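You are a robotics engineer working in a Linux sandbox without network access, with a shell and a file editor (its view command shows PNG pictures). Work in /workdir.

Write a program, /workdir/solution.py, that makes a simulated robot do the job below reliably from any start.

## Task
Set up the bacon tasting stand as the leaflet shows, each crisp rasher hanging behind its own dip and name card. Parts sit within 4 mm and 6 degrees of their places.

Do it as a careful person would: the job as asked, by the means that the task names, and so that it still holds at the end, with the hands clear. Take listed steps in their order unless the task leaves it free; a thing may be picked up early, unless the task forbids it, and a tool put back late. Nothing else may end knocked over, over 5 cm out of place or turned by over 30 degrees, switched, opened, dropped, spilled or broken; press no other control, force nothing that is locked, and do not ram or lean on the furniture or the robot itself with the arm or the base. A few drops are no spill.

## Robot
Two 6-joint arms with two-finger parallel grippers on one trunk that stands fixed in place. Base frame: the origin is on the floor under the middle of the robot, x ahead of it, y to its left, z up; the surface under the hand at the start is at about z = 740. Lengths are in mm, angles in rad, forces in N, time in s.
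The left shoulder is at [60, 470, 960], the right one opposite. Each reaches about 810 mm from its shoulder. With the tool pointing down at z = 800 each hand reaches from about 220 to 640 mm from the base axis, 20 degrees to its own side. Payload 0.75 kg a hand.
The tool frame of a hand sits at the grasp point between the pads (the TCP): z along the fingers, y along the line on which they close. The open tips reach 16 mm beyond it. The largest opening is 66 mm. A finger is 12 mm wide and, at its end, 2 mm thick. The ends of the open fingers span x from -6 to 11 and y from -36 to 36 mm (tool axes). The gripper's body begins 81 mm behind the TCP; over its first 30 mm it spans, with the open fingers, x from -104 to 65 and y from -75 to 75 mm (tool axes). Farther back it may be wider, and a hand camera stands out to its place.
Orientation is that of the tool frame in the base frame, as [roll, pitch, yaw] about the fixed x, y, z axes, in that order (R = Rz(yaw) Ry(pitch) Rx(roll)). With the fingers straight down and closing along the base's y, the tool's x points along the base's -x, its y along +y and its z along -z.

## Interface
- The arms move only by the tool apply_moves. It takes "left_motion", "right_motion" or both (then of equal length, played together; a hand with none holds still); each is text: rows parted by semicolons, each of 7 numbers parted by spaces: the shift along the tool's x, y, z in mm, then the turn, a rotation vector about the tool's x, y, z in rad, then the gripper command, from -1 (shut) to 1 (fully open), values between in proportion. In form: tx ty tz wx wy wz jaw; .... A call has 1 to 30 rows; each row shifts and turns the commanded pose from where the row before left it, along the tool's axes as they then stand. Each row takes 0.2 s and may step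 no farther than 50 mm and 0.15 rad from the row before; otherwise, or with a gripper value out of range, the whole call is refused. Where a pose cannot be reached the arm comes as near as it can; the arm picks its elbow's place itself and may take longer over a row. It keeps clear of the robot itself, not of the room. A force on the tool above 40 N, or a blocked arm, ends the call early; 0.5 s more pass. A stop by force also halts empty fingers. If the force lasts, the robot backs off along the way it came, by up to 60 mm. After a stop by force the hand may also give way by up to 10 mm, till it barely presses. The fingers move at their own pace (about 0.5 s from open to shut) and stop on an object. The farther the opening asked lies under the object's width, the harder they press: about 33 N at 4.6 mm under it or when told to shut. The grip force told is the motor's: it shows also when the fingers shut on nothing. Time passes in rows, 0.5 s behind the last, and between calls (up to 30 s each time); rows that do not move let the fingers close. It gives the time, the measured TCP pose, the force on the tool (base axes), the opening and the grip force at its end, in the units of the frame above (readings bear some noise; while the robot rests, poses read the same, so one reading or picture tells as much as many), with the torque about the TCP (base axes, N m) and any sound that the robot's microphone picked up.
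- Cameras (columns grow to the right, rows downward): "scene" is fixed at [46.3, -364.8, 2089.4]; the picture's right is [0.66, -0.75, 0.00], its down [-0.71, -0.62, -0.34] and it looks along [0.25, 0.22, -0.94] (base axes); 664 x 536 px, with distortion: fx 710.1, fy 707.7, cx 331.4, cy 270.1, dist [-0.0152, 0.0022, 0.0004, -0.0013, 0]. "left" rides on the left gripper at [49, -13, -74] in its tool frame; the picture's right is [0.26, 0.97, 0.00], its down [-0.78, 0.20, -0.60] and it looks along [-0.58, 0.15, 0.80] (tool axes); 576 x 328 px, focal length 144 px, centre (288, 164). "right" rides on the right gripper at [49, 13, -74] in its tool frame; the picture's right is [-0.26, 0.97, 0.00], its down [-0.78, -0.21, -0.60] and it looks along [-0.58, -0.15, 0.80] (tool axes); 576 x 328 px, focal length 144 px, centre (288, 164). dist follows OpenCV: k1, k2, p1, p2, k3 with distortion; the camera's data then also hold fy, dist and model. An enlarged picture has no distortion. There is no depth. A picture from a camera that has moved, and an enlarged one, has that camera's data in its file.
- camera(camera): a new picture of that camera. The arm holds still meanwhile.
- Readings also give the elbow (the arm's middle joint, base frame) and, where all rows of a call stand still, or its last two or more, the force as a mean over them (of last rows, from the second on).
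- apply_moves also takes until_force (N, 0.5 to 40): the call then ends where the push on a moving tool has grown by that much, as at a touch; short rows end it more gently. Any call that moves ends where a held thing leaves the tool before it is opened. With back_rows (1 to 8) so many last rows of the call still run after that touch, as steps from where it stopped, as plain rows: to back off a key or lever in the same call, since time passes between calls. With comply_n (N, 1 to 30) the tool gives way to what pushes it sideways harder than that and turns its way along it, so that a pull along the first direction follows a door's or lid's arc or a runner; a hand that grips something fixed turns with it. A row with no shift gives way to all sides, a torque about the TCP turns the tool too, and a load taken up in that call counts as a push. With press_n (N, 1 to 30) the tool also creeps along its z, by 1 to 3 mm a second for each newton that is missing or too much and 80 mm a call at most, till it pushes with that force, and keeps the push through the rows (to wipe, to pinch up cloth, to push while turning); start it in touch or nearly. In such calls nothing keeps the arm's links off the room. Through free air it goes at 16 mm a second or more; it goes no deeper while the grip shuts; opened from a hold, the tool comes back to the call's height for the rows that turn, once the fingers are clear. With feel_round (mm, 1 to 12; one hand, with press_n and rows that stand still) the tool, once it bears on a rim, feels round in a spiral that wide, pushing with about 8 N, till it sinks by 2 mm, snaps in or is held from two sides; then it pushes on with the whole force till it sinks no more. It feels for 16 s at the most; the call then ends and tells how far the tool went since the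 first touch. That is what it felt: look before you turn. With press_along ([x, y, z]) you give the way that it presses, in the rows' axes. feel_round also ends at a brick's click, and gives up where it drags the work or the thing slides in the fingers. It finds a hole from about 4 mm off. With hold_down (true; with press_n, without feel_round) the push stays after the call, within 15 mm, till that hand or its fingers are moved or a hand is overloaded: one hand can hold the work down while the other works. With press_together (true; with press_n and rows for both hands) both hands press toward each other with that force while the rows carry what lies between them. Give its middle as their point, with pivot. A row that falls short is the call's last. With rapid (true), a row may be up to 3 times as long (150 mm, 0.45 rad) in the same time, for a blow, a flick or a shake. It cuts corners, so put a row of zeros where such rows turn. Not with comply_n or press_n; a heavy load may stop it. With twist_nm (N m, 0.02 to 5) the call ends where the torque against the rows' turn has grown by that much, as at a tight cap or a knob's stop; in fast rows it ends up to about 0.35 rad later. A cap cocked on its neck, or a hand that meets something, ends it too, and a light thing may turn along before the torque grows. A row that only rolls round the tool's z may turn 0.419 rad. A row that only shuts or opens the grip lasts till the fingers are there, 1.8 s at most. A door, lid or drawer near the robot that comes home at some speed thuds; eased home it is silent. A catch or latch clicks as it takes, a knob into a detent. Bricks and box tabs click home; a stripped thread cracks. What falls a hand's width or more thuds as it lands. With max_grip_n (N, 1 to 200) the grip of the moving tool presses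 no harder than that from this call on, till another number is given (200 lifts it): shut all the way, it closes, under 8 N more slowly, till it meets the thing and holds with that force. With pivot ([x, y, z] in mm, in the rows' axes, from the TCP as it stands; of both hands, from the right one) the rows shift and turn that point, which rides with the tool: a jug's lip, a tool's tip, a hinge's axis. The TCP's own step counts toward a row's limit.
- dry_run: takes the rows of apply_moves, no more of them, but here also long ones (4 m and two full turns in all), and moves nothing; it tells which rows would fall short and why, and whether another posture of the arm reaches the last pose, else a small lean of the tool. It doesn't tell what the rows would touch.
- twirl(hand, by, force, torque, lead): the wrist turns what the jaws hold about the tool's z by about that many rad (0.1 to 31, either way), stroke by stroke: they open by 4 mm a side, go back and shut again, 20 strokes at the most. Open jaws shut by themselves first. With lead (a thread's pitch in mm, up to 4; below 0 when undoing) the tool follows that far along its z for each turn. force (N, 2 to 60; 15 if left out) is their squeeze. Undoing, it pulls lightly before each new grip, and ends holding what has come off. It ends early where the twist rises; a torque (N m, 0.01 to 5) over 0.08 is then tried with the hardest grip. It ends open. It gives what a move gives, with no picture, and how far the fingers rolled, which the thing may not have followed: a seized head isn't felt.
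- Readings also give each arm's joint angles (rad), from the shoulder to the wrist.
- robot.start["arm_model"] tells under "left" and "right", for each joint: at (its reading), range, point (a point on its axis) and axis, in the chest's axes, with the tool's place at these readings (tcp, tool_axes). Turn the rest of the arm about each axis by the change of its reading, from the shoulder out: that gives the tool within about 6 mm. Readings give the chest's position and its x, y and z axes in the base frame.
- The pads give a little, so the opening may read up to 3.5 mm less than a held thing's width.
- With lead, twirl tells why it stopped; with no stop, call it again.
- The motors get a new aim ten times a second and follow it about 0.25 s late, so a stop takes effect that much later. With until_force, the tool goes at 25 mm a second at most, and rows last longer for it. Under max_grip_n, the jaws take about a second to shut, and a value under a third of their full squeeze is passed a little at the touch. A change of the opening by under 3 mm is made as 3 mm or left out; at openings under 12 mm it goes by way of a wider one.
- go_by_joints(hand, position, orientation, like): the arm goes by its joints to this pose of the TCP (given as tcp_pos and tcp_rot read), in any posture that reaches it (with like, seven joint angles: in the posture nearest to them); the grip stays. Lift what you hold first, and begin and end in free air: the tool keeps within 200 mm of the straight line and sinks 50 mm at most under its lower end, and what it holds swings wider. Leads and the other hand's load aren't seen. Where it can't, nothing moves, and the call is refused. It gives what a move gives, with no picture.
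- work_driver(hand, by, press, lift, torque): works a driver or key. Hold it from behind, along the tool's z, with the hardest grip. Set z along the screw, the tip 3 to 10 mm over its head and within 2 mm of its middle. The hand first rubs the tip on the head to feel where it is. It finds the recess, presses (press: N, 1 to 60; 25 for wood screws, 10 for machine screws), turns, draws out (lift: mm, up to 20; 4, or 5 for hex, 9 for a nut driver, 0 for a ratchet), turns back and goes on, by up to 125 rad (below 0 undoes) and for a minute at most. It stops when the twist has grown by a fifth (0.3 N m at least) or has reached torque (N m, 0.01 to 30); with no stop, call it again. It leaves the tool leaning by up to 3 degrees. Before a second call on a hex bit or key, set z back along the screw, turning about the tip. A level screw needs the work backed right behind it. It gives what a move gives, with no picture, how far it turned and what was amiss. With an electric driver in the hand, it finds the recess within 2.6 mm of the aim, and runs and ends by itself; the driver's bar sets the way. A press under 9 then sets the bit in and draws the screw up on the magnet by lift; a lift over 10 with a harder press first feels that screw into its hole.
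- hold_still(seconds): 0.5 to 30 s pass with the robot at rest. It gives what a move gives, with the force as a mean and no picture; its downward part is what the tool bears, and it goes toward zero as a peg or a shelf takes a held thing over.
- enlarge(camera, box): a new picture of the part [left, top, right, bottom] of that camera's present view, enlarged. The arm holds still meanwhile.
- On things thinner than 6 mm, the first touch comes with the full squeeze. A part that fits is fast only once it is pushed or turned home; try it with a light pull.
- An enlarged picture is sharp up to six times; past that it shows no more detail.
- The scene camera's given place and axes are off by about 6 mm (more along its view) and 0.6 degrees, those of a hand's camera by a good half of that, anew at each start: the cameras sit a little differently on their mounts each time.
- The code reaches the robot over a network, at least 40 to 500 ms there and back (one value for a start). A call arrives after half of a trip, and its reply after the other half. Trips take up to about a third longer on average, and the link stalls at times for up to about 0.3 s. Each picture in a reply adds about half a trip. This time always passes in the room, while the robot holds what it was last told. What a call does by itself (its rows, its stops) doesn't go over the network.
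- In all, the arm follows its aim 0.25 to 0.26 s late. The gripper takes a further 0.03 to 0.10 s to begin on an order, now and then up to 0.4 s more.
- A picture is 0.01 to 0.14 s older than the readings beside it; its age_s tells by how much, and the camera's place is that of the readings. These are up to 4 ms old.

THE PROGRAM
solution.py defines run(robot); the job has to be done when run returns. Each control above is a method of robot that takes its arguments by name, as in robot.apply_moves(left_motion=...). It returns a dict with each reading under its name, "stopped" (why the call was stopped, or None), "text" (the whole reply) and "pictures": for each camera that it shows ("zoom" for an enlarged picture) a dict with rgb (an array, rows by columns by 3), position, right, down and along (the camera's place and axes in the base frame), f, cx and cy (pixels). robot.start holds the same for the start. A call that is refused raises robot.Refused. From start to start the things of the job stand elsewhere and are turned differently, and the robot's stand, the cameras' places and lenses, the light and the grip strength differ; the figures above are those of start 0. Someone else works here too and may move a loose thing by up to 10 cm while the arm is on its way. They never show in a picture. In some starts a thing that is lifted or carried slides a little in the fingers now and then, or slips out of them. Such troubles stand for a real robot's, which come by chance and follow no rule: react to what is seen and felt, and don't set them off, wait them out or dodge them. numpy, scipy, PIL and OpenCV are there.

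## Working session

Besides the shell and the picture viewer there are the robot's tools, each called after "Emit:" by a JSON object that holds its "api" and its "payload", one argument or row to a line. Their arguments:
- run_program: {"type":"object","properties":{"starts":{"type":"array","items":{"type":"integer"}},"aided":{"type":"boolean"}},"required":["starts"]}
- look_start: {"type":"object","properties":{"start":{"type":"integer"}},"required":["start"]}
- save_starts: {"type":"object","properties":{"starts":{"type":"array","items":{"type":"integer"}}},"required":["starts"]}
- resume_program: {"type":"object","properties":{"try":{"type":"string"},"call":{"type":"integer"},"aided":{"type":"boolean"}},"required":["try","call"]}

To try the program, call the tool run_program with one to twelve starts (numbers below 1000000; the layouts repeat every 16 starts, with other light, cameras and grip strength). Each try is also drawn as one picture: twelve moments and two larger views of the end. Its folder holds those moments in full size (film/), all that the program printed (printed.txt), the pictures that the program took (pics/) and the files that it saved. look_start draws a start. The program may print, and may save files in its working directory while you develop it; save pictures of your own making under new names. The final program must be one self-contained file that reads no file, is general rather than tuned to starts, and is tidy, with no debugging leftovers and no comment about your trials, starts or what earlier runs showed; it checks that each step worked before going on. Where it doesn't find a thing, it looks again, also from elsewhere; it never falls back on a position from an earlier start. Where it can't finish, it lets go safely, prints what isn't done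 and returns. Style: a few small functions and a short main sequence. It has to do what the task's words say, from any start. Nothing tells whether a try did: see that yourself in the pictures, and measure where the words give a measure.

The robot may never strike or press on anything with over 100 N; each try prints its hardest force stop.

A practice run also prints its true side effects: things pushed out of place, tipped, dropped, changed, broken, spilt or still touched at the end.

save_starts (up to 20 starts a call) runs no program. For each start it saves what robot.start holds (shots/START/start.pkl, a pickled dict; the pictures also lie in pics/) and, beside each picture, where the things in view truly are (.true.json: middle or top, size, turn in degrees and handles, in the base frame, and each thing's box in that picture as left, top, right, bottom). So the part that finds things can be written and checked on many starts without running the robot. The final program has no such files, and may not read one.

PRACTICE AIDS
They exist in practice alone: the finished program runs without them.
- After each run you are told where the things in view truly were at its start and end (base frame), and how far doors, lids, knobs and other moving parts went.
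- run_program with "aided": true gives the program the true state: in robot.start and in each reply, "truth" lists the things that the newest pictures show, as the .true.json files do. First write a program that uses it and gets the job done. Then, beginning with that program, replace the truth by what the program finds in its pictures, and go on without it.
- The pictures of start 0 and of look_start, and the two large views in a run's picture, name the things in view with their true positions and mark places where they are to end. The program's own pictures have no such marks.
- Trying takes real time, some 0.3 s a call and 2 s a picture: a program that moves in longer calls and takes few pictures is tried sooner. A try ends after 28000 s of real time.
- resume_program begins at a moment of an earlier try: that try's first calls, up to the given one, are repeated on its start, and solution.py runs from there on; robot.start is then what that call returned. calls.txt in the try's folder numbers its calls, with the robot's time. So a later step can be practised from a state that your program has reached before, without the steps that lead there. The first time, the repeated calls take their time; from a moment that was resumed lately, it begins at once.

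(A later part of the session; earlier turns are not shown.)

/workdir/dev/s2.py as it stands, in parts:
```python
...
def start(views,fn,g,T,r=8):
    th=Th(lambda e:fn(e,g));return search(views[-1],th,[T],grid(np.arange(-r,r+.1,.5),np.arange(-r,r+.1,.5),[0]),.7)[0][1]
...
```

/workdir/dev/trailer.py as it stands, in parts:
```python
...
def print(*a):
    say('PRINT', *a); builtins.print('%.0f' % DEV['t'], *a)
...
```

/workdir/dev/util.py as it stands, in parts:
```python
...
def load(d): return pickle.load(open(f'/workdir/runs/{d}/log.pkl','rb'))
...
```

```bash
cd /workdir; cat src/c_vision.py; head -30 runs/047_start140/calls.txt | cut -c1-200
```

```text
# ---------------------------------------------------------------- seeing

def sample(image, pixels, how=cv2.INTER_LINEAR, border=cv2.BORDER_REPLICATE):
    return cv2.remap(image, pixels.astype(np.float32), None, how, borderMode=border)


def strength(steps, colour):
    """How far colour steps go the expected way; their size where any way will do."""
    size = np.sqrt(np.einsum('...i,...i', steps, steps))
    return np.where(colour.any(-1), np.einsum('...i,...i', steps, colour), 0.7 * size)


class View:
    """A picture, its camera's pose, and the hands and other bodies that may stand in the way."""

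    def __init__(self, picture, T, hands=(), bodies=()):
        self.T, self.f, self.centre = T, picture['f'], np.array([picture['cx'], picture['cy']]) - 0.5
        self.rgb = cv2.GaussianBlur(picture['rgb'].astype(np.float32), (0, 0), 0.8)
        self.hands, self.bodies = [*hands], Bodies([*hands, *bodies])

    def pixels(self, points):
        local = (points - self.T[:3, 3]) @ self.T[:3, :3]
        return local[..., :2] / np.maximum(local[..., 2:], 1) * self.f + self.centre

    def pixel_size(self, points):
        return np.maximum((points - self.T[:3, 3]) @ self.T[:3, 2], 1) / self.f

    def shows(self, points, owner=None):
        pixels, eye = self.pixels(points), self.T[:3, 3]
        seen = ((pixels > 3) & (pixels < np.array(self.rgb.shape[1::-1]) - 4)).all(1)
        if self.bodies.owners and seen.any():
            (planes, starts), rays = self.bodies.packed[1], points[seen] - eye
            slope = rays @ planes[:, :3].T
            crossing = (0.7 - planes[:, :3] @ eye - planes[:, 3]) / np.where(slope == 0, 1e-9, slope)
            enters = np.maximum.reduceat(np.where(slope < 0, crossing, 0), starts, 1)
            leaves = np.minimum.reduceat(np.where(slope >= 0, crossing, 9), starts, 1)
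            hidden = (enters < leaves) & ((1 - enters) * norm(rays, axis=1, keepdims=True) > 4)
            seen[seen] = ~hidden[:, [other is not owner for other in self.bodies.owners]].any(1)
        return seen

    def edges(self, thing, T):
        """The thing's edges that this view should show if it stood at T."""
        edges = thing.kind.seen_from(self.T[:3, 3], T)
        if thing.kind is CARD and thing.label:
            edges[:, 9:] = CARD_HUES[thing.label]
        return edges[self.shows(carry(T, edges[:, :3]), thing)]

    def normals(self, edges, T):
        """Where the edges lie in the picture, and the direction across them to the inside."""
        pixels, ahead, inside = (self.pixels(carry(T, edges[:, :3] + 0.05 * d)) for d in (0, edges[:, 3:6], edges[:, 6:9]))
        across = (ahead - pixels)[:, ::-1] * [-1, 1]
        across *= np.sign(np.sum(across * (inside - pixels), 1, keepdims=True))
        return pixels, across / (norm(across, axis=1, keepdims=True) + 1e-12)

    def match(self, edges, T, reach):
        """For each edge the best colour step within reach (px): its pixel, its normal, and if there is one."""
        pixels, across = self.normals(edges, T)
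        offsets = spread(reach + 2, 0.5)
        profile = sample(self.rgb, pixels[:, None] + across[:, None] * offsets[:, None], cv2.INTER_CUBIC)
        steps = strength((profile[:, 2:] - profile[:, :-2]) / (profile.mean(1, keepdims=True) + 15), edges[:, None, 9:])
        before, here, after, offsets = steps[:, :-2], steps[:, 1:-1], steps[:, 2:], offsets[2:-2]
        merit = ((here > before) & (here >= after)) * np.minimum(here, 0.3) * np.exp(-0.5 * (offsets / reach) ** 2)
        best = np.arange(len(edges)), merit.argmax(1)
        shift = offsets[best[1]] + 0.25 * (before - after)[best] / np.minimum((before + after - 2 * here)[best], -1e-9)
        found = merit[best] > 0.035
        return pixels + across * np.where(found, shift, 0)[:, None], across, found

    def tint(self, thing, T):
        """How red and how green the thing is, measured by the table's brightness and less any white gloss."""
        points = carry(T, thing.kind.core)
        seen = self.shows(points, thing)
        table = np.percentile(self.rgb[::8, ::8], 75, axis=(0, 1))
        light = (sample(self.rgb, self.pixels(points[seen] if seen.any() else points)[None])[0] / table) ** 2.2
        return np.sqrt(np.median(light - light.min(1, keepdims=True), 0))[:2]


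def search(view, kind, poses, shifts, blur, least=-1):
    """Tries each pose with each shift; gives each pose at its best shift, best first, if its merit (-1 to 1) is above the least."""
    results, slopes = [], {}
    for T in poses:
        edges = kind.seen_from(view.T[:3, 3], T)
        edges = edges[np.linspace(0, len(edges) - 1, 64).astype(int)]
        points = carry(T, edges[:, :3])
        sigma = 1.5 ** round(np.log(np.clip(blur / np.median(view.pixel_size(points)), 1, 25)) / np.log(1.5))
        if sigma not in slopes:
            shade = cv2.GaussianBlur(np.log(view.rgb + 15), (0, 0), sigma)
            slopes[sigma] = [cv2.Sobel(shade, -1, i, 1 - i, scale=sigma * 0.31) for i in (1, 0)]
        across, pixels = view.normals(edges, T)[1].astype(np.float32), view.pixels(points + shifts[:, None])
        steps = sum(sample(slopes[sigma][i], pixels, border=cv2.BORDER_CONSTANT) * across[:, i:i + 1] for i in (0, 1))
        merit = np.tanh(strength(steps, edges[:, 9:].astype(np.float32)) / 0.1).mean(1)
        results.append((merit.max(), at(*shifts[merit.argmax()]) @ T))
    return [T for merit, T in sorted(results, key=lambda result: -result[0]) if merit > least]


def nearby(view, kind, T, reach):
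    """The likeliest pose within reach of T, at the same height."""
    blur = 1 + reach / 25
    yaws = spread(min(reach / kind.radius, .5), 2.5 * blur / kind.radius) if kind.period else [0]
    steps = spread(reach, 1.5 * blur)
    return search(view, kind, [T @ at(yaw=yaw) for yaw in yaws], grid(steps, steps, [0]), blur)[0]


def scan(view, kind, surface, spans, others, count):
    """Likely poses anywhere within these spans of a surface's x and y, clear of the other bodies."""
    blur, tile, picks, corners = kind.sketch[0], 220 if kind.period else 60, [], kind.solids[0].corners
    step, steps = 2.5 * blur / kind.radius, spread(tile / 2 + blur, 2 * blur)
    yaws = spread(.9, step) - np.pi / 2 if kind.name == LEAFLET.name else np.arange(0, max(kind.period * DEG, step), step)
    tiles = grid(*[np.arange(low + tile / 2, high, tile) for low, high in spans])
    for T in search(view, kind, [surface @ at(x, y, 0, yaw) for x, y in tiles for yaw in yaws], grid(steps, steps, [0]), blur):
        fresh = all(abs(carry(T, corners) - carry(U, corners)).max() > 16 + 4 * blur for U in picks)
        if fresh and Bodies(Thing(kind).bodies(T)).gap(others) > -12:
            picks.append(T)
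            if len(picks) == count:
                break
    return picks


@dataclass
class Fit:
    share: float                 # of the edges that agree
    T: np.ndarray
    certainty: np.ndarray        # the information matrix of a twist of the pose


def fit(views, thing, T, doubt, reach, about=None):
    """Fits a pose to the edges found within reach (mm). It is good to doubt beforehand:
    turns in degrees, then shifts, on its own axes or those of about."""
    about = T if about is None else about
    rest, doubt, x = inv(about) @ T, np.multiply(doubt, [DEG] * 3 + [1] * 3), np.zeros(6)
    for span in reach * np.array([1, .7, .45, .3, .15, 0, 0]):
        seen = []
        for view in views:
            edges = view.edges(thing, T)
            if len(edges) > 3:
                size = np.median(view.pixel_size(carry(T, edges[:, :3])))
                grain = np.hypot(0.4, 0.15 / size)
                radius = np.clip(span / size, 1.5 + 2 * grain, 30)
                seen.append((view, carry(rest, edges[:, :3]), *view.match(edges, T, radius), grain, radius / 4))
        if not seen:
            return Fit(0.0, T, np.zeros((6, 6)))

        def errors(x):
            U = about @ twist(x)
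            return np.concatenate([np.sum((view.pixels(carry(U, p)) - m) * n, 1) for view, p, m, n, *_ in seen])
        found, grain, scale, count = np.hstack([np.broadcast_arrays(*s[4:], s[4].sum()) for s in seen])
        error = errors(x)
        jacobian = np.stack([errors(x + d) - error for d in np.eye(6) * 1e-5], 1) / 1e-5
        for _ in range(3):
            weighted = jacobian.T * found / (1 + (error / scale) ** 2) / (grain ** 2 * np.maximum(1, count / 25))
            x = x - np.linalg.solve(weighted @ jacobian + np.diag(doubt ** -2.0), weighted @ error + x / doubt ** 2)
            error = errors(x)
        T = about @ twist(x) @ rest
    return Fit(np.sum(found * (abs(error) < 2.5 * grain)) / (len(found) + 5), T, weighted @ jacobian)


def fit_stuck(views, post, T):
    """Fits a post as caught askew in the mouth of the seat at T."""
    poses = [T @ twist([*lean * DEG, 0, 0, 0, 19]) for lean in grid(spread(21, 1.5), spread(21, 1.5))]
    return fit(views, post, search(views[0], POST, poses, np.zeros((1, 3)), 1.5)[0], (1, 1, .1, .3, .3, .5), 2)


def best_of(fits):
    return max(fits, key=lambda found: found.share)
1 6.7 s apply_moves
2 11.9 s apply_moves
3 18.8 s apply_moves
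4 20.3 s apply_moves
5 20.6 s enlarge
6 21.1 s enlarge
7 21.5 s enlarge
8 21.9 s enlarge
9 52.3 s enlarge
10 52.8 s enlarge
11 53.2 s enlarge
12 53.6 s enlarge
13 64.4 s apply_moves
14 64.7 s camera
15 75.0 s apply_moves
16 81.2 s apply_moves
17 81.5 s camera
18 92.6 s apply_moves
19 92.9 s enlarge
20 93.3 s enlarge
21 93.7 s enlarge
22 94.2 s enlarge
23 94.6 s enlarge
24 102.4 s apply_moves
25 107.6 s apply_moves
26 107.9 s enlarge
27 108.4 s camera
28 109.3 s enlarge
29 109.7 s enlarge
30 116.8 s apply_moves
```

```bash
cd /workdir; cat src/d_arm.py; python - <<'E'
import pickle,glob,numpy as np
rows=[]
for f in glob.glob('shots/*/start.pkl'):
    try:d=pickle.load(open(f,'rb'))
    except Exception as e: continue
    p=d['pictures']['scene'];s=int(f.split('/')[1]);rows.append((s%16,s,p['position'].round(),round(p['f'])))
for r in sorted(rows,key=lambda r:r[:2]):print(*r)
E
```

```text
# ---------------------------------------------------------------- the arms

DOWN, TIP = np.diag([-1.0, 1.0, -1.0]), np.array([2.0, 0, 16])
LOWER = np.array([-2.9, -1.6, 0.5, -2.2, 0.27, -2.85])
UPPER = np.array([2.9, 1.17, 2.85, 2.2, 2.1, 2.85])
SAG = np.array([[0, -17, 0, 0, 0, 0], [0, -6.5, -9, 0, 0, 0], [0, -1.5, -2.5, 0, -5.5, 0]]) * 1e-3
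PLAY = np.array([3, 6, 6, 2, 4.5, 3]) * 1e-3
FINGER = Solid([(TIP[0] + s * half, y, z) for half, ys, z in ((5.3, (0, 2.5), 16), (24, (4, 33), -50)) for s in (-1, 1) for y in ys])
KNUCKLE = box((-26, 4, -85), (30, 42, -46))
HAND_BODY = [box((-44, -78, -132), (32, 78, -79)), box((-107, -31, -138), (0, 31, -78)),
             box((0, -30, -112), (67, 30, -64)), box((-48, -48, -250), (48, 48, -130))]
FOREARM_BODY = box((-45, -45, -FOREARM), (45, 45, 0))
GRIPPER = Thing(Kind('gripper', finger_edges, []))


def matrix_of(picture):
    axes = np.stack([picture['right'], picture['down'], picture['along']], 1)
    return pose(Rotation.from_matrix(axes).as_matrix(), picture['position'])


def sag(q):
    """How far each joint's command must lead it to bear the upper arm, the forearm and the hand."""
    return np.sin(q[1] + np.array([0.2, q[2], q[2] + q[4]])) @ SAG


def line(A, B, step=20.0):
    """The poses on the straight way from A to B."""
    shift, spin = B[:3, 3] - A[:3, 3], rotvec(A[:3, :3].T @ B[:3, :3])
    n = int(max(norm(shift) / step, norm(spin) / 0.12)) + 1
    return [pose(A[:3, :3] @ turn(spin * t), A[:3, 3] + shift * t) for t in np.arange(1, n + 1) / n]


def path(poses, step):
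    return [T for A, B in zip(poses, poses[1:]) for T in line(A, B, step)]


def fingers(T, gap):
    mirrors = [T @ np.diag([1, s, 1, 1]) @ at(0, gap / 2) for s in (-1, 1)]
    return [(GRIPPER, U, solid) for U in mirrors for solid in (FINGER, KNUCKLE)]


def enlarge(robot, camera, view, points):
    """A picture of that part of a camera's whole view which holds the points."""
    size = np.array(view.rgb.shape[1::-1])
    pixels = np.clip(view.pixels(points), 0, size)
    span = size * np.clip(np.max((np.ptp(pixels, axis=0) + 12) / size), 1 / 6, 1)
    corner = np.clip((pixels.min(0) + pixels.max(0) - span) / 2, 0, size - span)
    return robot.enlarge(camera=camera, box=[int(v) for v in (*corner, *corner + span)])['pictures']['zoom']


class Arm:
    """One arm. It corrects for the errors of its footing and its joints' zeros, for the drift of its command,
    and for how far each joint trails that: by a sag, plus a play whose sign is that of the joint's last motion."""

    def __init__(self, robot, side):
        self.robot, self.side, self.sign = robot, side, 1 if side == 'left' else -1
        self.shoulder = np.array([60.0, 470 * self.sign, 960])
        self.footing, self.zeros, self.play = at(*self.shoulder), np.zeros(6), PLAY
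        self.opening, self.load, self.held, self.origin = 66.0, None, None, None
        self.read(robot.start)
        self.command, self.lens = self.q + 0.9 * sag(self.q), robot.start['pictures'][side]
        self.mount = self.given_mount = inv(self.tool) @ matrix_of(self.lens)
        self.parked = self.unpolar([self.sign * np.pi / 2, 300, 120, 0, 0, 0])

    def read(self, reply):
        """Takes in a reply. The coarse joint readings are refined by the finer pose reading."""
        axes = Rotation.from_euler('xyz', reply[self.side + '_tcp_rot']).as_matrix()
        told = pose(axes, reply[self.side + '_tcp_pos'] - self.shoulder)
        coarse = np.delete(reply[self.side + '_joint angles'], 2) * np.where([1, 0, 0, 1, 0, 1], -self.sign, 1)
        self.gap = reply[self.side + '_finger_gap']
        self.note(least_squares(lambda q: np.r_[(q - coarse) / 6e-4, untwist(inv(told) @ forward(q)) / np.repeat([1e-3, .08], 3)],
                                coarse, max_nfev=3).x)

    def note(self, q):
        self.q = q
        if self.load:
            self.load.T = self.tool @ self.held

    @property
    def tool(self):
        return self.footing @ forward(self.q + self.zeros)

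    def angles_at(self, T):
        """What the joints read when the tool is truly at this pose."""
        return inverse(inv(self.footing) @ T) - self.zeros

    def strain(self, T):
        """How far (rad) the joints lie beyond their comfortable range at this pose; below 0 within it."""
        q = self.angles_at(T)
        return max((LOWER - q).max(), (q - UPPER).max())

    def within_reach(self, T):
        """The pose, drawn towards the shoulder as far as need be."""
        wrist = T[:3, 3] - HAND * T[:3, 2] - self.shoulder
        excess = max(0, 1 - np.sqrt(max(585 ** 2 - wrist[2] ** 2, 0)) / norm(wrist[:2]))
        return at(*-excess * wrist[:2]) @ T

    def bodies(self, T, gap):
        q = self.angles_at(T)
        forearm = pose(rz(q[0]) @ ry(q[1] + q[2]), T[:3, 3] - HAND * T[:3, 2])
        return fingers(T, gap) + [(GRIPPER, T, solid) for solid in HAND_BODY] + [(GRIPPER, forearm, FOREARM_BODY)]

    def rows_to(self, q):
        """The rows that take the command to these joint angles."""
        poses = [forward(self.command)] + line(forward(self.command), forward(q), 45)
        self.command, steps = q, [np.roll(untwist(inv(A) @ B), 3) for A, B in zip(poses, poses[1:])]
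        return [' '.join('%.6f' % v for v in (*step, self.opening / 33 - 1)) for step in steps]

    def send(self, rows, **options):
        for i in range(0, len(rows), 30):
            reply = self.robot.apply_moves(**{self.side + '_motion': ';'.join(rows[i:i + 30])}, **options)
            self.read(reply)
            if reply['stopped']:
                self.command = self.q
                if self.load and 'left the tool' in reply['stopped']:
                    self.load.lost, self.load = True, None
                raise Trouble('the %s arm was stopped: %s' % (self.side, reply['stopped']))

    def follow(self, poses, learn=True):
        """Moves through the poses and then slackens, so that friction holds the joints still."""
        rows, last, way = [], self.q, np.zeros(6)
        for q in map(self.angles_at, poses):
            moving = abs(q - last) > 1e-3
            way, last = np.where(moving, np.sign(q - last), way), np.where(moving, q, last)
            slack, lead = q + sag(q), way * (self.play + np.eye(6)[1] * 0.4 * abs(sag(q)))
            rows += self.rows_to(slack + lead)
        for share in np.linspace(1, 0, 4):
            rows += self.rows_to(slack + share * lead)
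        self.send(rows)
        short = np.clip(q - self.q, -0.012, 0.012) * abs(way) * learn
        self.command, self.play = self.command - 0.35 * short, self.play + 0.05 * way * short

    def move(self, T, step=12.0, learn=True):
        self.follow(line(self.tool, T, step), learn)

    def miss(self, T, point=TIP):
        """How far a point that rides with the tool lies from where pose T would put it."""
        return carry(self.tool, point) - carry(T, point)

    def settle(self, T, within, point=TIP):
        for _ in range(4):
            if norm(self.miss(T, point) * [1, 1, .6]) < within:
                return
            self.move(T, 4)

    def grip(self, opening, force=200):
        self.opening = opening
        self.send(self.rows_to(self.command) * 4, max_grip_n=force)

    def polar(self, T):
        """A pose as swing, radius and height about the shoulder, heading from the swing, and lean."""
        x, y, z = T[:3, 3] - self.shoulder
        swing, upright = np.arctan2(y, x), T[:3, :3] @ DOWN
        heading = np.arctan2(upright[1, 0] - upright[0, 1], upright[0, 0] + upright[1, 1])
        return np.r_[swing, np.hypot(x, y), z, wrap(heading - swing), rotvec(rz(-heading) @ upright)[:2]]

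    def unpolar(self, p):
        return pose(rz(p[0] + p[3]) @ turn([*p[4:], 0]) @ DOWN, self.shoulder + rz(p[0]) @ [p[1], 0, p[2]])

    def arc(self, A, B, step, bulge):
        """The poses on the way round the shoulder from A to B, eased at both ends and bowed outwards by the bulge."""
        a, b = self.polar(A), self.polar(B)
        t = np.linspace(0, 1, int((np.max(abs(b - a) * [max(a[1], b[1]), 1, 1, 280, 280, 280]) + abs(bulge)) / step) + 3)
        return [self.within_reach(self.unpolar(a + (b - a) * s + bulge * np.sin(np.pi * s) * np.eye(6)[1]))
                for s in t - np.sin(2 * np.pi * t) / 16]

    def snap(self, points=None):
        """A picture from the hand's camera, enlarged about the points; it also renews the joint readings."""
        if points is None:
            picture = self.robot.camera(camera=self.side)['pictures'][self.side]
        else:
            picture = enlarge(self.robot, self.side, View(self.lens, self.tool @ self.mount), points)
        self.note(inverse(at(*-self.shoulder) @ matrix_of(picture) @ inv(self.given_mount)))
        return picture
0 0 [  46. -365. 2089.] 710
0 16 [ 107. -172. 1782.] 563
0 32 [ 100. -299. 1746.] 663
1 1 [ 167. -148. 1841.] 582
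1 17 [ 162. -158. 1838.] 585
1 33 [ 176. -200. 1834.] 590
2 2 [ 209. -260. 1781.] 615
3 3 [ 224. -140. 1774.] 604
4 4 [ 194. -266. 1816.] 583
5 5 [ 121. -204. 1835.] 584
5 117 [ 119.    2. 1844.] 650
5 133 [ 128. -277. 1822.] 621
5 149 [ 105.  831. 1148.] 698
6 6 [ 112. -255. 1812.] 590
7 7 [ 229. -364. 1751.] 600
8 8 [ 158. -313. 1808.] 588
9 9 [  88. -286. 1772.] 577
10 10 [ 265.  -79. 1837.] 535
10 26 [ 312.  -21. 1844.] 567
10 42 [  76. -167. 1775.] 572
10 122 [ 216.    4. 1826.] 589
11 11 [ 173. -284. 1790.] 574
11 123 [  96. -230. 1775.] 589
11 139 [ -626. -1738.  1955.] 710
12 12 [ 223. -223. 1802.] 530
12 124 [ 308.  660. 1832.] 710
12 140 [-620. -735. 2114.] 710
13 13 [ 149. -816. 1508.] 677
13 29 [ -17. -340. 2142.] 710
13 45 [  15. -154. 2174.] 710
14 14 [ 192. -254. 1859.] 586
15 15 [  94. -191. 1811.] 633
```

```bash
cd /workdir; cat src/b_things.py; sed -n 1,110p src/a_base.py
```

```text
# ---------------------------------------------------------------- shapes
# An edge is a row of: point, tangent, direction to the inside, colour step towards the inside.

def tone(*rgb):
    return np.array(rgb) / norm(rgb)


DARK, LIGHT, ANY = tone(-1, -1, -1), tone(1, 1, 1), np.zeros(3)
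BRASS, WOOD, VIVID = tone(.55, .25, -.8), tone(.5, -.1, -.85), tone(.1, -.3, -1)


def stroke(a, b, inward, colour, spacing=4):
    a, b = np.array(a, float), np.array(b, float)
    n = max(3, int(norm(b - a) / spacing))
    rest = np.full((n, 9), [*(b - a) / norm(b - a), *inward, *colour])
    return np.hstack([a + (np.arange(n)[:, None] + .5) / n * (b - a), rest])


def ring(centre, radius, colour, n=24):
    a = np.arange(n) * 2 * np.pi / n
    out = np.stack([np.cos(a), np.sin(a), 0 * a], 1)
    return np.hstack([centre + radius * out, out @ rz(-np.pi / 2), -out, np.full((n, 3), colour)])


def polygon(corners, colour, spacing=4):
    corners = np.array(corners, float)
    return np.vstack([stroke(a, b, corners.mean(0) - (a + b) / 2, colour, spacing)
                      for a, b in zip(corners, np.roll(corners, 1, 0))])


def rectangle(x, y, half_x, half_y, z, colour, spacing=4):
    edges = polygon([(x + i * half_x, y + j * half_y, z) for i, j in ((1, 1), (-1, 1), (-1, -1), (1, -1))], colour, spacing)
    edges[:, 6:9] /= norm(edges[:, 6:9], axis=1, keepdims=True)
    return edges


def moved(edges, T):
    return np.hstack([carry(T, edges[:, :3]), edges[:, 3:6] @ T[:3, :3].T, edges[:, 6:9] @ T[:3, :3].T, edges[:, 9:]])


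def far(edges, eye, slope=0.0):
    """Those edges whose inside is turned to the eye; a negative slope takes more of them."""
    sight = eye - edges[:, :3]
    return edges[np.sum(sight * edges[:, 6:9], 1) > slope * abs(sight[:, 2])]


def near(edges, eye, slope=0.0):
    sight = eye - edges[:, :3]
    return edges[np.sum(sight * edges[:, 6:9], 1) <= slope * abs(sight[:, 2])]


def flanks(eye, radius, low, high, colour, spacing=3):
    """The two outlines of an upright cylinder."""
    half, spacing = np.arccos(radius / max(norm(eye[:2]), radius)), spacing * norm(eye - [0, 0, high]) / (norm(eye[:2]) + 1)
    outs = [rz(np.arctan2(eye[1], eye[0]) + s * half)[:, 0] for s in (-1, 1)]
    return np.vstack([stroke(radius * o + [0, 0, low], radius * o + [0, 0, high], -o, colour, spacing) for o in outs])


def outline(eye, low, high, colour, spacing=4, along=(0, 1, 2)):
    """A box's outline, as far as it runs along these axes."""
    ends, found = np.array([low, high], float), [np.zeros((0, 12))]
    seen = np.array([eye < ends[0], eye > ends[1]])
    for k, s, t in itertools.product(along, (0, 1), (0, 1)):
        i, j = (k + 1) % 3, (k + 2) % 3
        if seen[s, i] != seen[t, j]:
            a, inward = ends.copy(), np.zeros(3)
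            a[:, i], a[:, j], inward[i], inward[j] = ends[s, i], ends[t, j], 1 - 2 * s, 1 - 2 * t
            found.append(stroke(*a, inward, colour, spacing))
    return np.vstack(found)


class Solid:
    """A convex body."""

    def __init__(self, corners):
        self.corners = np.array(corners, float)
        self.planes = np.unique(ConvexHull(self.corners).equations.round(6), axis=0)


def box(low, high):
    return Solid(grid(*zip(low, high)))


def column(x, y, radius, low, high):
    return Solid(np.vstack([ring((x, y, z), radius * 1.02, ANY, 12)[:, :3] for z in (low, high)]))


class Bodies:
    """Solids in their places, each with its owner: a list of (owner, pose, solid)."""

    def __init__(self, placed):
        self.owners = [owner for owner, _, _ in placed]
        self.corners = [carry(T, solid.corners) for _, T, solid in placed]
        self.planes = [solid.planes @ inv(T) for _, T, solid in placed]
        self.packed = [(np.vstack(rows), np.cumsum([0] + [len(r) for r in rows[:-1]])) if placed else None
                       for rows in (self.corners, self.planes)]

    def beyond(self, other):
        """For each of these solids and each of the other's, how far the latter lies outside a face of the former."""
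        (planes, plane_starts), (corners, corner_starts) = self.packed[1], other.packed[0]
        heights = planes[:, :3] @ corners.T + planes[:, 3:]
        return np.maximum.reduceat(np.minimum.reduceat(heights, corner_starts, 1), plane_starts, 0)

    def gap(self, other):
        return np.maximum(self.beyond(other), other.beyond(self).T).min()


# ---------------------------------------------------------------- the things of the job

COLUMNS = {'maple': -120, 'pepper': -40, 'chilli': 40, 'herb': 120}
BOARD, WELL_Y, WELL_Z, SLOT_Y, SOCKET_X, SOCKET_Y, SOCKET_Z, SHOULDER = 22, -12, 8, -68, 168, 50, 8, 150
SOCKETS, HOLDER_SLOTS = (-SOCKET_X, SOCKET_X), (-72, -24, 24, 72)
STAND_FACE, STAND_FOOT = rectangle(0, 0, 190, 85, BOARD - .4, DARK, 7), rectangle(0, 0, 190, 85, 0, DARK, 14)
WELL_RIMS = np.vstack([ring((x, WELL_Y, BOARD - .4), 24, DARK, 32) for x in COLUMNS.values()])
STAND_LIPS = np.vstack([rectangle(x, SLOT_Y, 31.05, 4.8, 31.25, LIGHT, 5) for x in COLUMNS.values()])
SOCKET_RIMS = np.vstack([ring((x, SOCKET_Y, 36), r, c) for x in SOCKETS for r, c in ((13, LIGHT), (9.6, DARK))])
EYE_RIMS, EYE_FEET, EYE_HOLES = (np.vstack([ring((x, 0, z), r, c) for x in SOCKETS])
                                 for z, r, c in ((14, 10.3, BRASS), (0, 10.3, BRASS), (14, 6.35, DARK)))
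SHEET = pose(turn([61.2 * DEG, 0, 0]), (0, 0, 3))


def stand_edges(eye):
    rims = far(WELL_RIMS, eye, .15)
    floors = rims * ([1] * 9 + [-1] * 3) - 13.2 * np.eye(12)[2]
    rims = WELL_RIMS if norm(eye) < 400 else rims
    return [far(STAND_FACE, eye), near(STAND_FOOT, eye, -.15), rims, floors, far(STAND_LIPS, eye, -.05), SOCKET_RIMS]


def leaflet_edges(eye):
    return [moved(edges, SHEET) for edges in (rectangle(0, 151.5, 210, 151.5, 0, ANY, 20), rectangle(152, 64, 45, 20.5, 0, DARK, 8),
                                              polygon([(-196, 189, 0), (-117, 173, 0), (-105, 195, 0), (-182, 210, 0)], DARK, 8))]


def rack_edges(eye):
    return [rectangle(0, 0, 144.5, 39.5, 3, ANY, 8), outline(eye, (-130, -5, 106), (130, 5, 116), ANY, 12, along=[0]),
            *[outline(eye, (x - 1.5, -11.5, 3), (x + 1.5, 11.5, 116), ANY, 12) for x in (-135, 135)]]


def holder_edges(eye):
    sides = [outline(eye, (-37.7, -89.7, 0), (37.7, 89.7, 12), WOOD, spacing, along=[k]) for k, spacing in enumerate((3, 8))]
    return [np.vstack(sides), *[outline(eye, (-31, y - 4.7, 12), (31, y + 4.7, 21.2), BRASS, 10, along=[0]) for y in HOLDER_SLOTS]]


def block_edges(eye):
    return [outline(eye, (-50, -25, 0), (50, 25, 29.6), WOOD)]


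def cup_edges(eye):
    return [ring((0, 0, 35), 20.25, VIVID, 36), far(ring((0, 0, 35), 22.8, LIGHT, 36), eye, -.1),
            flanks(eye, 23, 5, 33, ANY, 2), near(ring((0, 0, 2), 22.8, ANY, 36), eye, -.2)]


def card_edges(eye):
    return [outline(eye, (-27.9, -.9, 0), (27.9, .9, 44), VIVID, 2)]


def post_edges(eye):
    top = ring((0, 0, SHOULDER), 7, BRASS, 24)
    return [flanks(eye, 7, 3, SHOULDER, BRASS, 5), flanks(eye, 3.45, SHOULDER + 3, 163, BRASS, 1.5), far(top, eye, -.1),
            near(top, eye, -.1) * ([1] * 9 + [0] * 3), near(ring((0, 0, .5), 6.8, ANY, 32), eye, -.03)]


def rail_edges(eye):
    return [outline(eye, (-156, -5, 2.4), (156, 5, 11.6), WOOD, 4, along=[0]), EYE_HOLES,
            far(EYE_RIMS[abs(EYE_RIMS[:, 0]) > 160], eye, -.1), near(EYE_FEET[abs(EYE_FEET[:, 0]) > 160], eye, -.15)]


def rasher_edges(eye):
    end = np.sign(eye[0])
    found = [stroke((-14.7 * end, -5, 2.8), (-14.7 * end, 5, 2.8), (end, 0, 0), VIVID, 1),
             stroke((14.7 * end, -5, .5), (14.7 * end, 5, .5), (-end, 0, 1), VIVID, 1)]
    for s in (-1, 1):
        if s * eye[1] > 8.3 - eye[2] / 15:
            found += [stroke((x, s * 8.3, -3), (x, s * 11, -45), (-x, 0, 0), VIVID, 5) for x in (-14.7, 14.7)]
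        else:
            found += [stroke((-13, s * 7.8, 1), (13, s * 7.8, 1), (0, -s, -1), VIVID, 2.5),
                      stroke((14.7 * end, s * 8.3, -3), (14.7 * end, s * 10, -30), (-end, -s, 0), ANY, 5)]
    return found


def leg_edges(eye):
    """The outlines of a rasher's legs at its near end."""
    end, faces = np.sign(eye[0]), [(s, np.sign(s * (6.7 - eye[2] * .088) - eye[1])) for s in (-1, 1)]
    return [stroke((15 * end, s * 8.9 + 1.5 * face, -25), (15 * end, s * 13.6 + 1.5 * face, -78), (0, -face, 0), VIVID, 1)
            for s, face in faces]


def finger_edges(eye):
    """The tips of the open fingers."""
    return [stroke(np.multiply(a, [1, s, 1]), np.multiply(b, [1, s, 1]), inward, DARK, 1.5) for s in (-1, 1)
            for a, b, inward in (((6.9, 36.3, 15), (12.8, 49, -14), (-1, -s, 0)), ((-1.5, 33, 15.5), (5.5, 33, 15.5), (0, 0, -1)),
                                 ((-2.9, 33, 15), (-10.6, 34.9, -14), (1, 0, 0)))]


RESTING, ASTRAY = (.5, .5, 3, 5, 5, 2), (1.5, 1.5, 1.5, 2.5, 2.5, 1)
SHIFTED = [at(x, y) for x, y in grid((-6, 0, 6), (-4, 0, 4))]
LEANING = [twist([lean, 0, 0, 0, y, 0]) for lean, y in grid((-.12, .12), (-6.5, 0, 6.5))]
ONE_END_UP = [twist([0, -.16 * end, 0, 5 * end, 0, 4.5]) for end in (-1, 1)]


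@dataclass(eq=False)
class Kind:
    """What things of one sort look like, and how they are handled."""
    name: str
    edges: callable
    solids: list
    sketch: tuple = None         # how coarsely, and by how many of its groups of edges, it is searched for
    period: float = 180          # degrees after which it looks the same; 0 if it is round
    core: object = None          # points that show its flavour's colour
    palette: dict = None         # those colours, as tint() gives them
    sheen: tuple = (1, 1)        # how much duller or brighter they may look
    slack: tuple = RESTING       # how freely it sits in its seat: turns in degrees, then shifts
    strays: tuple = ()           # other poses in which it may rest in its seat
    lapses: tuple = ()           # such poses that show even from afar
    proof: float = 0.45          # the share of its edges that shows it to be there
    width: float = 0             # the opening that the fingers read on it
    opening: float = 66
    force: float = 200
    depth: float = 0             # how far it sinks into the snug part of its seat
    lift: float = 0              # how far it must rise to be well clear
    cruise: float = 0            # how high the hand must carry it to be clear even if it slides in the fingers
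    grasps: tuple = ()           # the fingertips' x and z on it, and the hand's tilt in degrees
    leans: tuple = ((0,), (0,))  # sideways leans in degrees that it bears when taken and when put
    slopes: tuple = (0,)         # of its way out of the seat, along its x
    asides: tuple = ((), ())     # sideways shifts for a good look at it when seated and when held
    lookout: float = 0           # how much higher the hand rises for that look
    corner: float = 0            # the x of the corner by which it is led in first, if any

    def __post_init__(self):
        self.corners = np.vstack([np.zeros(3)] + [solid.corners for solid in self.solids])
        self.radius, self.top = norm(self.corners[:, :2], axis=1).max(), self.corners[:, 2].max()

    def sketched(self, riders=()):
        """A stand-in to search for, with the (part, pose) that it bears."""
        return replace(self, edges=lambda eye: self.edges(eye)[:self.sketch[1]] + [
            moved(part.kind.seen_from(eye, seat)[::2], seat) for part, seat in riders])

    def seen_from(self, eye, T):
        return np.vstack(self.edges(carry(inv(T), eye)))


STAND = Kind('stand', stand_edges, [box((-190, -85, 0), (190, 85, BOARD))]
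             + [box((x - 31, SLOT_Y - 4.6, BOARD), (x + 31, SLOT_Y + 4.6, 31)) for x in COLUMNS.values()]
             + [column(x, SOCKET_Y, 12.6, BOARD, 36) for x in SOCKETS], (6.5, 2), 360, slack=(.3, .3, .4, 1.5, 1.5, 1.2), proof=.3)
LEAFLET = Kind('leaflet', leaflet_edges, [Solid([(x, y, z) for x in (-215, 215) for y, z in ((-5, 0), (145, 275), (230, 0))])],
               (8, 3), 360)
RACK = Kind('rack', rack_edges, [box((-145, -40, 0), (145, 40, 3)), box((-135, -5, 106), (135, 5, 116))]
            + [box((x - 2, -12, 3), (x + 2, 12, 117)) for x in (-135, 135)], (4.5, 4), proof=.3)
HOLDER = Kind('card holder', holder_edges, [box((-38, -90, 0), (38, 90, 12))]
              + [box((-31, y - 4.6, 12), (31, y + 4.6, 21)) for y in HOLDER_SLOTS], (4, 1), proof=.5)
BLOCK = Kind('post block', block_edges, [box((-50, -25, 0), (50, 25, 30))], (3.5, 1))
CUP = Kind('cup', cup_edges, [column(0, 0, 23, 0, 36)], (1.4, 4), period=0, core=grid(spread(12, 4), spread(12, 4), [33]),
           palette={'maple': (1.25, .96), 'pepper': (.31, .1), 'chilli': (.78, .05), 'herb': (.5, .77)},
           slack=(.5, .5, .1, 1, 1, .6), width=45, depth=14, lift=29,
           grasps=[(0, 21, t) for t in (0, 10, 20, 28, 35, 42, 50)] + [(0, 27, t) for t in (36, 43, 50)])
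CARD = Kind('card', card_edges, [box((-28, -1, 0), (28, 1, 44))], core=grid(spread(24, 4), [0], [18, 22, 32, 36, 40]),
            palette={'maple': (.59, .42), 'pepper': (.12, .08), 'chilli': (.45, .08), 'herb': (.1, .3)}, sheen=(.8, 1.8),
            slack=(2, .5, .8, .9, .6, .6), strays=LEANING + ONE_END_UP, lapses=ONE_END_UP,
            width=1, opening=24, depth=9.3, lift=24, corner=28,
            grasps=[(x, 31, t) for x, t in ((0, 0), (0, 15), (0, 28), (-8, 35), (-16, 40))],
            leans=(spread(16, 4), spread(8, 2)), asides=((28, -54, 15), (-14, 16)))
POST = Kind('post', post_edges, [column(0, 0, 7, 0, SHOULDER), column(0, 0, 3.5, SHOULDER, 171)], period=0,
            slack=(.5, .5, .1, .6, .6, .6), proof=.25, width=13, opening=46, depth=28, lift=43, cruise=205,
            grasps=[(0, z, t) for z, t in ((100, 10), (100, 25), (92, 40), (85, 50), (75, 60))], asides=((), (-24, 24)))
RAIL = Kind('rail', rail_edges, [box((-158, -5, 0), (158, 5, 14))] + [column(x, 0, 10, 0, 14) for x in SOCKETS], (3.5, 4),
            slack=(1, .2, .6, 2, 2, .5), strays=SHIFTED, width=9.2, opening=36, depth=21, lift=36,
            grasps=[(x, 4.5 + t / 30, t) for x, t in ((0, 0), (0, 15), (0, 28), (-25, 35), (-50, 38))], leans=(spread(12, 4), (0,)))
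RASHER = Kind('rasher', rasher_edges, [Solid([(x, s * y, z) for x in (-15, 15) for s in (-1, 1) for y, z in ((8.4, 3), (16, -85))])],
              core=grid(spread(10, 2), [-4, 0, 4], [-2, 1]),
              palette={'maple': (1.09, .63), 'pepper': (.29, .07), 'chilli': (.86, .14), 'herb': (.56, .48)},
              slack=(1.2, .5, 1.5, 2.5, 1.2, .6), strays=SHIFTED, lapses=[at(x) for x in spread(18, 3) if x],
              proof=.3, width=19.5, opening=42, force=8, lift=98, lookout=50,
              grasps=[(x, -8, t) for x, t in ((0, 0), (0, 15), (0, 28), (-4, 39))],
              leans=(spread(10, 5), spread(15, 7.5)), slopes=(0, -.4, -.8))
LEGS = Kind('legs', leg_edges, [])
CARD_HUES = {'maple': tone(.35, .45, -.8), 'pepper': DARK, 'chilli': tone(.7, -.55, -.45), 'herb': tone(-.75, .65, -.1)}


class Thing:
    """One thing: its pose T as last seen, its support (None for the table), its seat on that, and its goal on the stand."""

    def __init__(self, kind, label='', goal=None):
        self.kind, self.label, self.goal = kind, label, goal
        self.T, self.support, self.seat, self.lost = np.eye(4), None, np.eye(4), True

    def __str__(self):
        return ('the %s %s' % (self.label, self.kind.name)).replace('  ', ' ')

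    @property
    def known(self):
        return not self.lost and (self.support is None or self.support.known)

    @property
    def home(self):
        return self.support.T @ self.seat if self.support else self.seat

    @property
    def slack(self):
        return self.kind.slack if self.support or self.kind is STAND else RESTING

    @property
    def is_stuck(self):
        """Whether it is a post that has caught askew in the mouth of its seat."""
        return self.kind is POST and (inv(self.home) @ self.T)[2, 3] > 12

    def bodies(self, T=None):
        return [(self, self.T if T is None else T, solid) for solid in self.kind.solids]
"""Sets up the bacon tasting stand in the leaflet's order: cups, cards, posts, rail, rashers.

Lengths are in mm and poses are 4 x 4 matrices. Every thing is found by fitting a model of its
edges to the pictures; the arms are calibrated against the stand before the work begins.
"""
import functools
import itertools
from dataclasses import dataclass, replace

import cv2
import numpy as np
from scipy.optimize import least_squares, linear_sum_assignment
from scipy.spatial import ConvexHull
from scipy.spatial.transform import Rotation

TABLE = 740.0
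DEG = np.pi / 180
inv, norm = np.linalg.inv, np.linalg.norm


class Trouble(Exception):
    """A step did not work out."""


# ---------------------------------------------------------------- poses and kinematics

def pose(rotation=np.eye(3), position=(0, 0, 0)):
    T = np.eye(4)
    T[:3, :3], T[:3, 3] = rotation, position
    return T


def rz(a):
    c, s = np.cos(a), np.sin(a)
    return np.array([[c, -s, 0], [s, c, 0], [0, 0, 1]])


def ry(a):
    c, s = np.cos(a), np.sin(a)
    return np.array([[c, 0, s], [0, 1, 0], [-s, 0, c]])


def turn(vector):
    return cv2.Rodrigues(np.array(vector, float))[0]


def rotvec(R):
    return Rotation.from_matrix(R).as_rotvec()


def at(x=0, y=0, z=0, yaw=0):
    return pose(rz(yaw), (x, y, z))


def twist(v):
    return pose(turn(v[:3]), v[3:6])


def untwist(T):
    return np.r_[rotvec(T[:3, :3]), T[:3, 3]]


def carry(T, points):
    return np.asarray(points, float) @ T[:3, :3].T + T[:3, 3]


def wrap(angle):
    return (angle + np.pi) % (2 * np.pi) - np.pi


def yaw_of(T):
    return np.arctan2(T[1, 0], T[0, 0])


def lean_of(T):
    return np.arccos(np.clip(T[2, 2], -1, 1))


def levelled(T, z=TABLE):
    return at(*T[:2, 3], z, yaw_of(T))


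def grid(*axes):
    return np.array(list(itertools.product(*axes)), float)


def spread(half, step):
    return np.arange(-(half // step), half // step + 1) * step


UPPER_ARM, FOREARM, HAND = np.array([59.55, 0, 300]), 300.0, 199.7


def forward(q):
    """The tool's pose from the shoulder at these joint angles."""
    upper = rz(q[0]) @ ry(q[1])
    fore = upper @ ry(q[2])
    tool = fore @ rz(q[3]) @ ry(q[4]) @ rz(q[5])
    return pose(tool, upper @ UPPER_ARM + FOREARM * fore[:, 2] + HAND * tool[:, 2])


def inverse(T):
    """The elbow-up joint angles of a tool pose; the elbow is straight where it is out of reach."""
    wrist, a, crank = T[:3, 3] - HAND * T[:3, 2], norm(UPPER_ARM), np.arctan2(*UPPER_ARM[::2])
    bend = np.arccos(np.clip((wrist @ wrist - a * a - FOREARM ** 2) / (2 * a * FOREARM), -1, 1))
    swing = np.arctan2(wrist[1], wrist[0])
    lift = np.arctan2(norm(wrist[:2]), wrist[2]) - np.arctan2(FOREARM * np.sin(bend), a + FOREARM * np.cos(bend))
    M = (rz(swing) @ ry(lift + bend)).T @ T[:3, :3]
    return np.array([swing, lift - crank, bend + crank, np.arctan2(M[1, 2], M[0, 2]),
                     np.arccos(np.clip(M[2, 2], -1, 1)), np.arctan2(M[2, 1], -M[2, 0])])
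```

Emit:
{"api": "save_starts", "payload": {
  "starts": [200,201,202,203,204,205,206,207,208,209,210,211,212,213,214,215]
}}

```text
shots/200: start.pkl, pics/000_scene.true.json, pics/000_right.true.json, pics/000_left.true.json
shots/201: start.pkl, pics/000_scene.true.json, pics/000_right.true.json, pics/000_left.true.json
shots/202: start.pkl, pics/000_scene.true.json, pics/000_right.true.json, pics/000_left.true.json
shots/203: start.pkl, pics/000_scene.true.json, pics/000_right.true.json, pics/000_left.true.json
shots/204: start.pkl, pics/000_scene.true.json, pics/000_right.true.json, pics/000_left.true.json
shots/205: start.pkl, pics/000_scene.true.json, pics/000_right.true.json, pics/000_left.true.json
shots/206: start.pkl, pics/000_scene.true.json, pics/000_right.true.json, pics/000_left.true.json
shots/207: start.pkl, pics/000_scene.true.json, pics/000_right.true.json, pics/000_left.true.json
shots/208: start.pkl, pics/000_scene.true.json, pics/000_right.true.json, pics/000_left.true.json
shots/209: start.pkl, pics/000_scene.true.json, pics/000_right.true.json, pics/000_left.true.json
shots/210: start.pkl, pics/000_scene.true.json, pics/000_right.true.json, pics/000_left.true.json
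shots/211: start.pkl, pics/000_scene.true.json, pics/000_right.true.json, pics/000_left.true.json
shots/212: start.pkl, pics/000_scene.true.json, pics/000_right.true.json, pics/000_left.true.json
shots/213: start.pkl, pics/000_scene.true.json, pics/000_right.true.json, pics/000_left.true.json
shots/214: start.pkl, pics/000_scene.true.json, pics/000_right.true.json, pics/000_left.true.json
shots/215: start.pkl, pics/000_scene.true.json, pics/000_right.true.json, pics/000_left.true.json
```

```bash
cd /workdir; python - <<'E'
import pickle,glob,numpy as np,cv2
ims=[]
for s in list(range(200,216))+[139,140,149,124]:
    try:d=pickle.load(open(f'shots/{s}/start.pkl','rb'))
    except Exception as e: print(s,e);continue
    p=d['pictures']['scene'];print(s%16,s,p['position'].round(),round(p['f']))
    im=cv2.resize(p['rgb'],(332,268))[:,:,::-1].copy();cv2.putText(im,str(s),(4,16),0,.6,(0,255,255),2);ims.append(im)
while len(ims)%5:ims.append(0*ims[0])
cv2.imwrite('tmp/a.png',np.vstack([np.hstack(ims[i:i+5]) for i in range(0,len(ims),5)]))
E
```

```text
8 200 [ 142. -195. 1824.] 564
9 201 [ 116. -115. 1811.] 557
10 202 [ 260. -153. 1830.] 530
11 203 [ 144. -215. 1791.] 595
12 204 [ -41. -274. 2092.] 710
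13 205 [ 171. -271. 1839.] 587
14 206 [ 149.  -96. 2015.] 695
15 207 [ 139. -317. 1815.] 604
0 208 [  20. -248. 2113.] 710
1 209 [ 221.   -4. 1862.] 623
2 210 [ 206. -376. 1744.] 574
3 211 [ 272. -316. 1747.] 641
4 212 [ 161. -361. 1784.] 615
5 213 [ 126. -240. 1829.] 597
6 214 [ 298. -924. 1499.] 536
7 215 [ 241. -343. 1761.] 602
11 139 [ -626. -1738.  1955.] 710
12 140 [-620. -735. 2114.] 710
5 149 [ 105.  831. 1148.] 698
12 124 [ 308.  660. 1832.] 710
```

View /workdir/tmp/a.png

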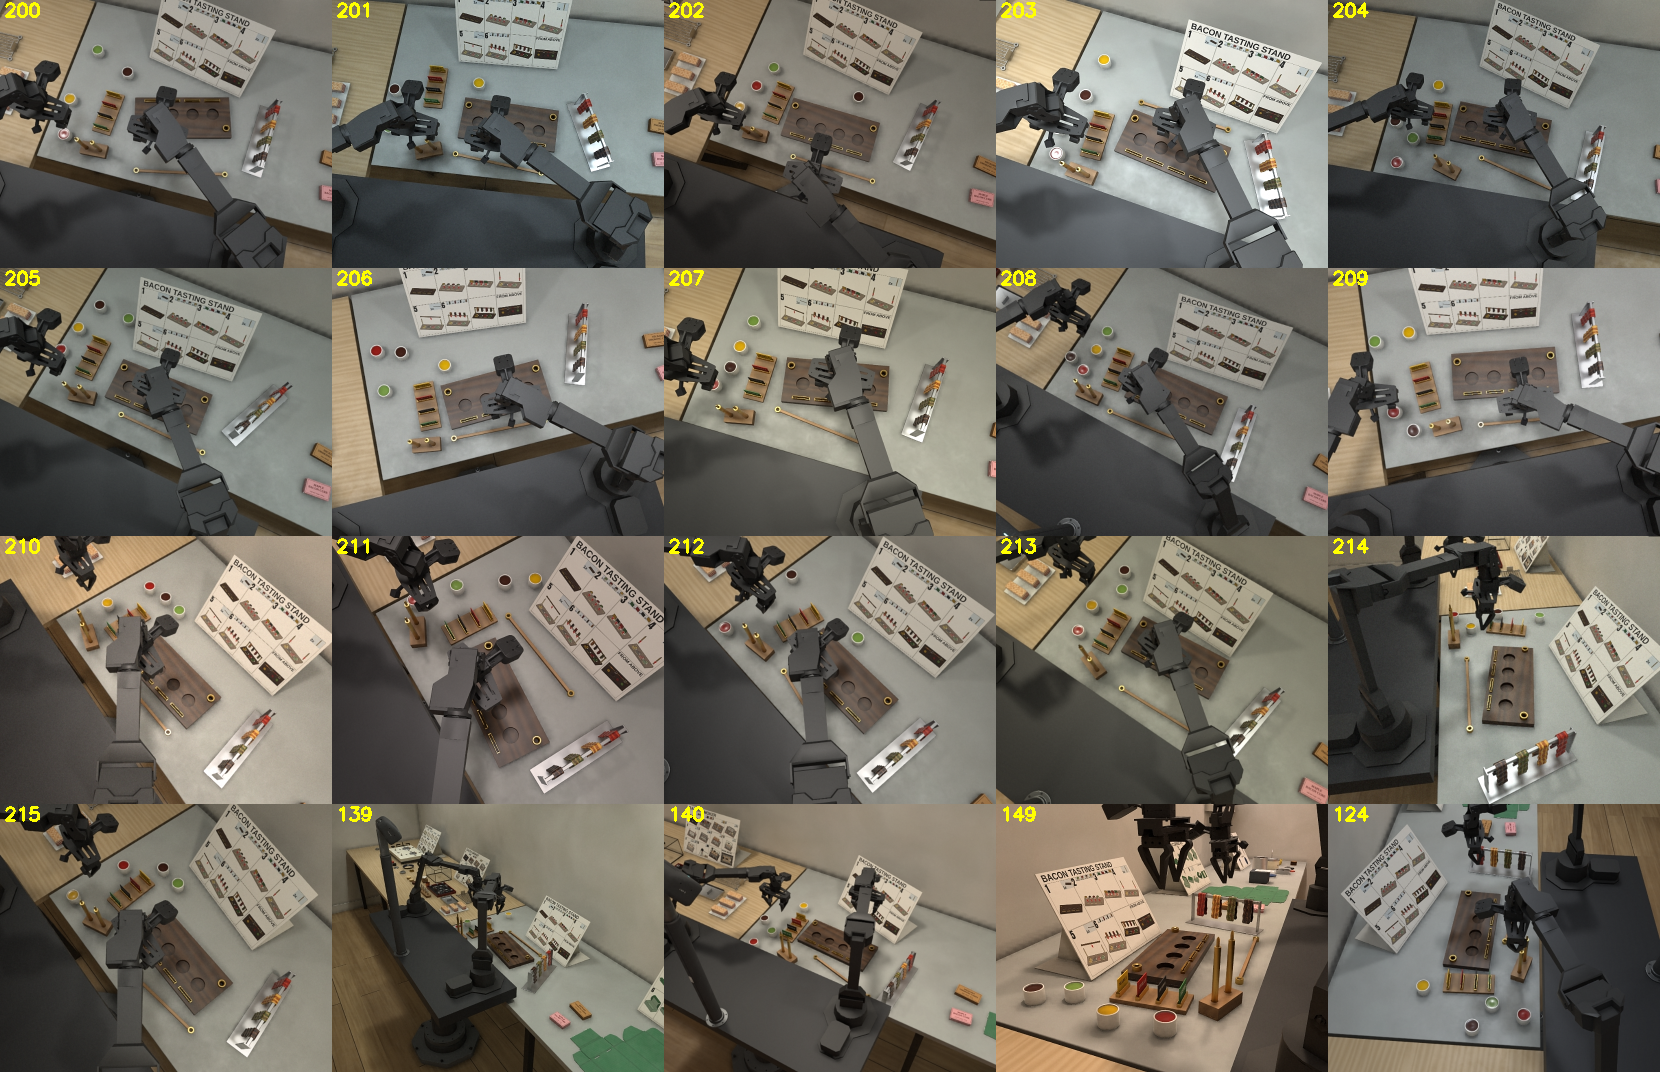

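```bash
cd /workdir; for d in runs/03[6-9]* runs/04*; do echo $d $(stat -c '%y' $d/solution.py | cut -c12-19) $(stat -c '%y' $d/film.png 2>/dev/null| cut -c12-19) $(wc -l < $d/calls.txt); done; tail -75 runs/047_start149/calls.txt | awk '{printf "%s:%s:%s ", $1,$2,substr($4,1,3)}'; nproc; uptime
```

```text
runs/036_start103 02:57:36 00:00:00 689
runs/036_start104 02:57:36 00:00:00 563
runs/037_start104 04:00:36 00:00:00 603
runs/037_start119 04:00:36 00:00:00 616
runs/037_start120 04:00:36 00:00:00 704
runs/038_start106 04:54:24 00:00:00 613
runs/038_start107 04:55:11 00:00:00 578
runs/038_start108 04:54:26 00:00:00 590
runs/038_start109 04:54:26 00:00:00 677
runs/038_start136 04:54:24 00:00:00 697
runs/039_start110 05:40:13 00:00:00 626
runs/039_start111 05:39:32 00:00:00 603
runs/039_start112 05:39:32 00:00:00 562
runs/039_start113 05:39:33 00:00:00 635
runs/039_start135 05:39:32 00:00:00 678
runs/040_start114 06:27:46 00:00:00 651
runs/040_start115 06:27:46 00:00:00 585
runs/040_start116 06:27:47 00:00:00 604
runs/040_start117 06:28:09 00:00:00 501
runs/040_start118 06:27:46 00:00:00 645
runs/040_start121 06:28:08 00:00:00 678
runs/041_start117 07:17:04 00:00:00 517
runs/043_start117 07:44:32 00:00:00 547
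runs/044_start122 07:52:42 00:00:00 722
runs/044_start123 07:53:18 00:00:00 660
runs/044_start124 07:52:40 00:00:00 555
runs/044_start125 07:52:41 00:00:00 632
runs/044_start133 07:52:41 00:00:00 658
runs/046_start123 08:45:22 00:00:00 501
runs/047_start138 09:09:55 00:00:00 583
runs/047_start139 09:09:56 00:00:00 60
runs/047_start140 09:09:56 00:00:00 444
runs/047_start149 09:09:56 00:00:00 704
630:1556.9:app 631:1557.2:cam 632:1557.6:enl 633:1564.9:app 634:1571.1:app 635:1578.1:app 636:1582.5:app 637:1582.8:cam 638:1583.2:enl 639:1585.8:app 640:1588.0:app 641:1591.2:app 642:1593.4:app 643:1595.2:app 644:1597.0:app 645:1598.9:app 646:1600.7:app 647:1602.4:app 648:1604.3:app 649:1606.5:app 650:1609.1:app 651:1609.3:cam 652:1609.8:enl 653:1617.0:app 654:1621.4:app 655:1621.7:enl 656:1622.2:enl 657:1630.9:app 658:1637.1:app 659:1637.4:cam 660:1637.8:enl 661:1640.6:app 662:1642.8:app 663:1645.8:app 664:1647.8:app 665:1649.7:app 666:1651.5:app 667:1653.3:app 668:1655.1:app 669:1656.9:app 670:1658.7:app 671:1660.9:app 672:1663.5:app 673:1663.9:cam 674:1664.3:enl 675:1671.7:app 676:1678.0:app 677:1685.2:app 678:1689.5:app 679:1689.8:cam 680:1690.2:enl 681:1693.0:app 682:1695.1:app 683:1698.3:app 684:1700.8:app 685:1702.6:app 686:1704.5:app 687:1706.3:app 688:1708.1:app 689:1709.8:app 690:1711.6:app 691:1713.8:app 692:1716.3:app 693:1716.7:cam 694:1717.1:enl 695:1724.3:app 696:1728.7:app 697:1729.0:enl 698:1729.4:enl 699:1738.4:app 700:1742.8:app 701:1743.0:cam 702:1743.4:enl 703:1750.7:app 704:1755.1:app 2
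 10:25:16 up 23 min,  0 users,  load average: 0.00, 0.00, 0.00
```

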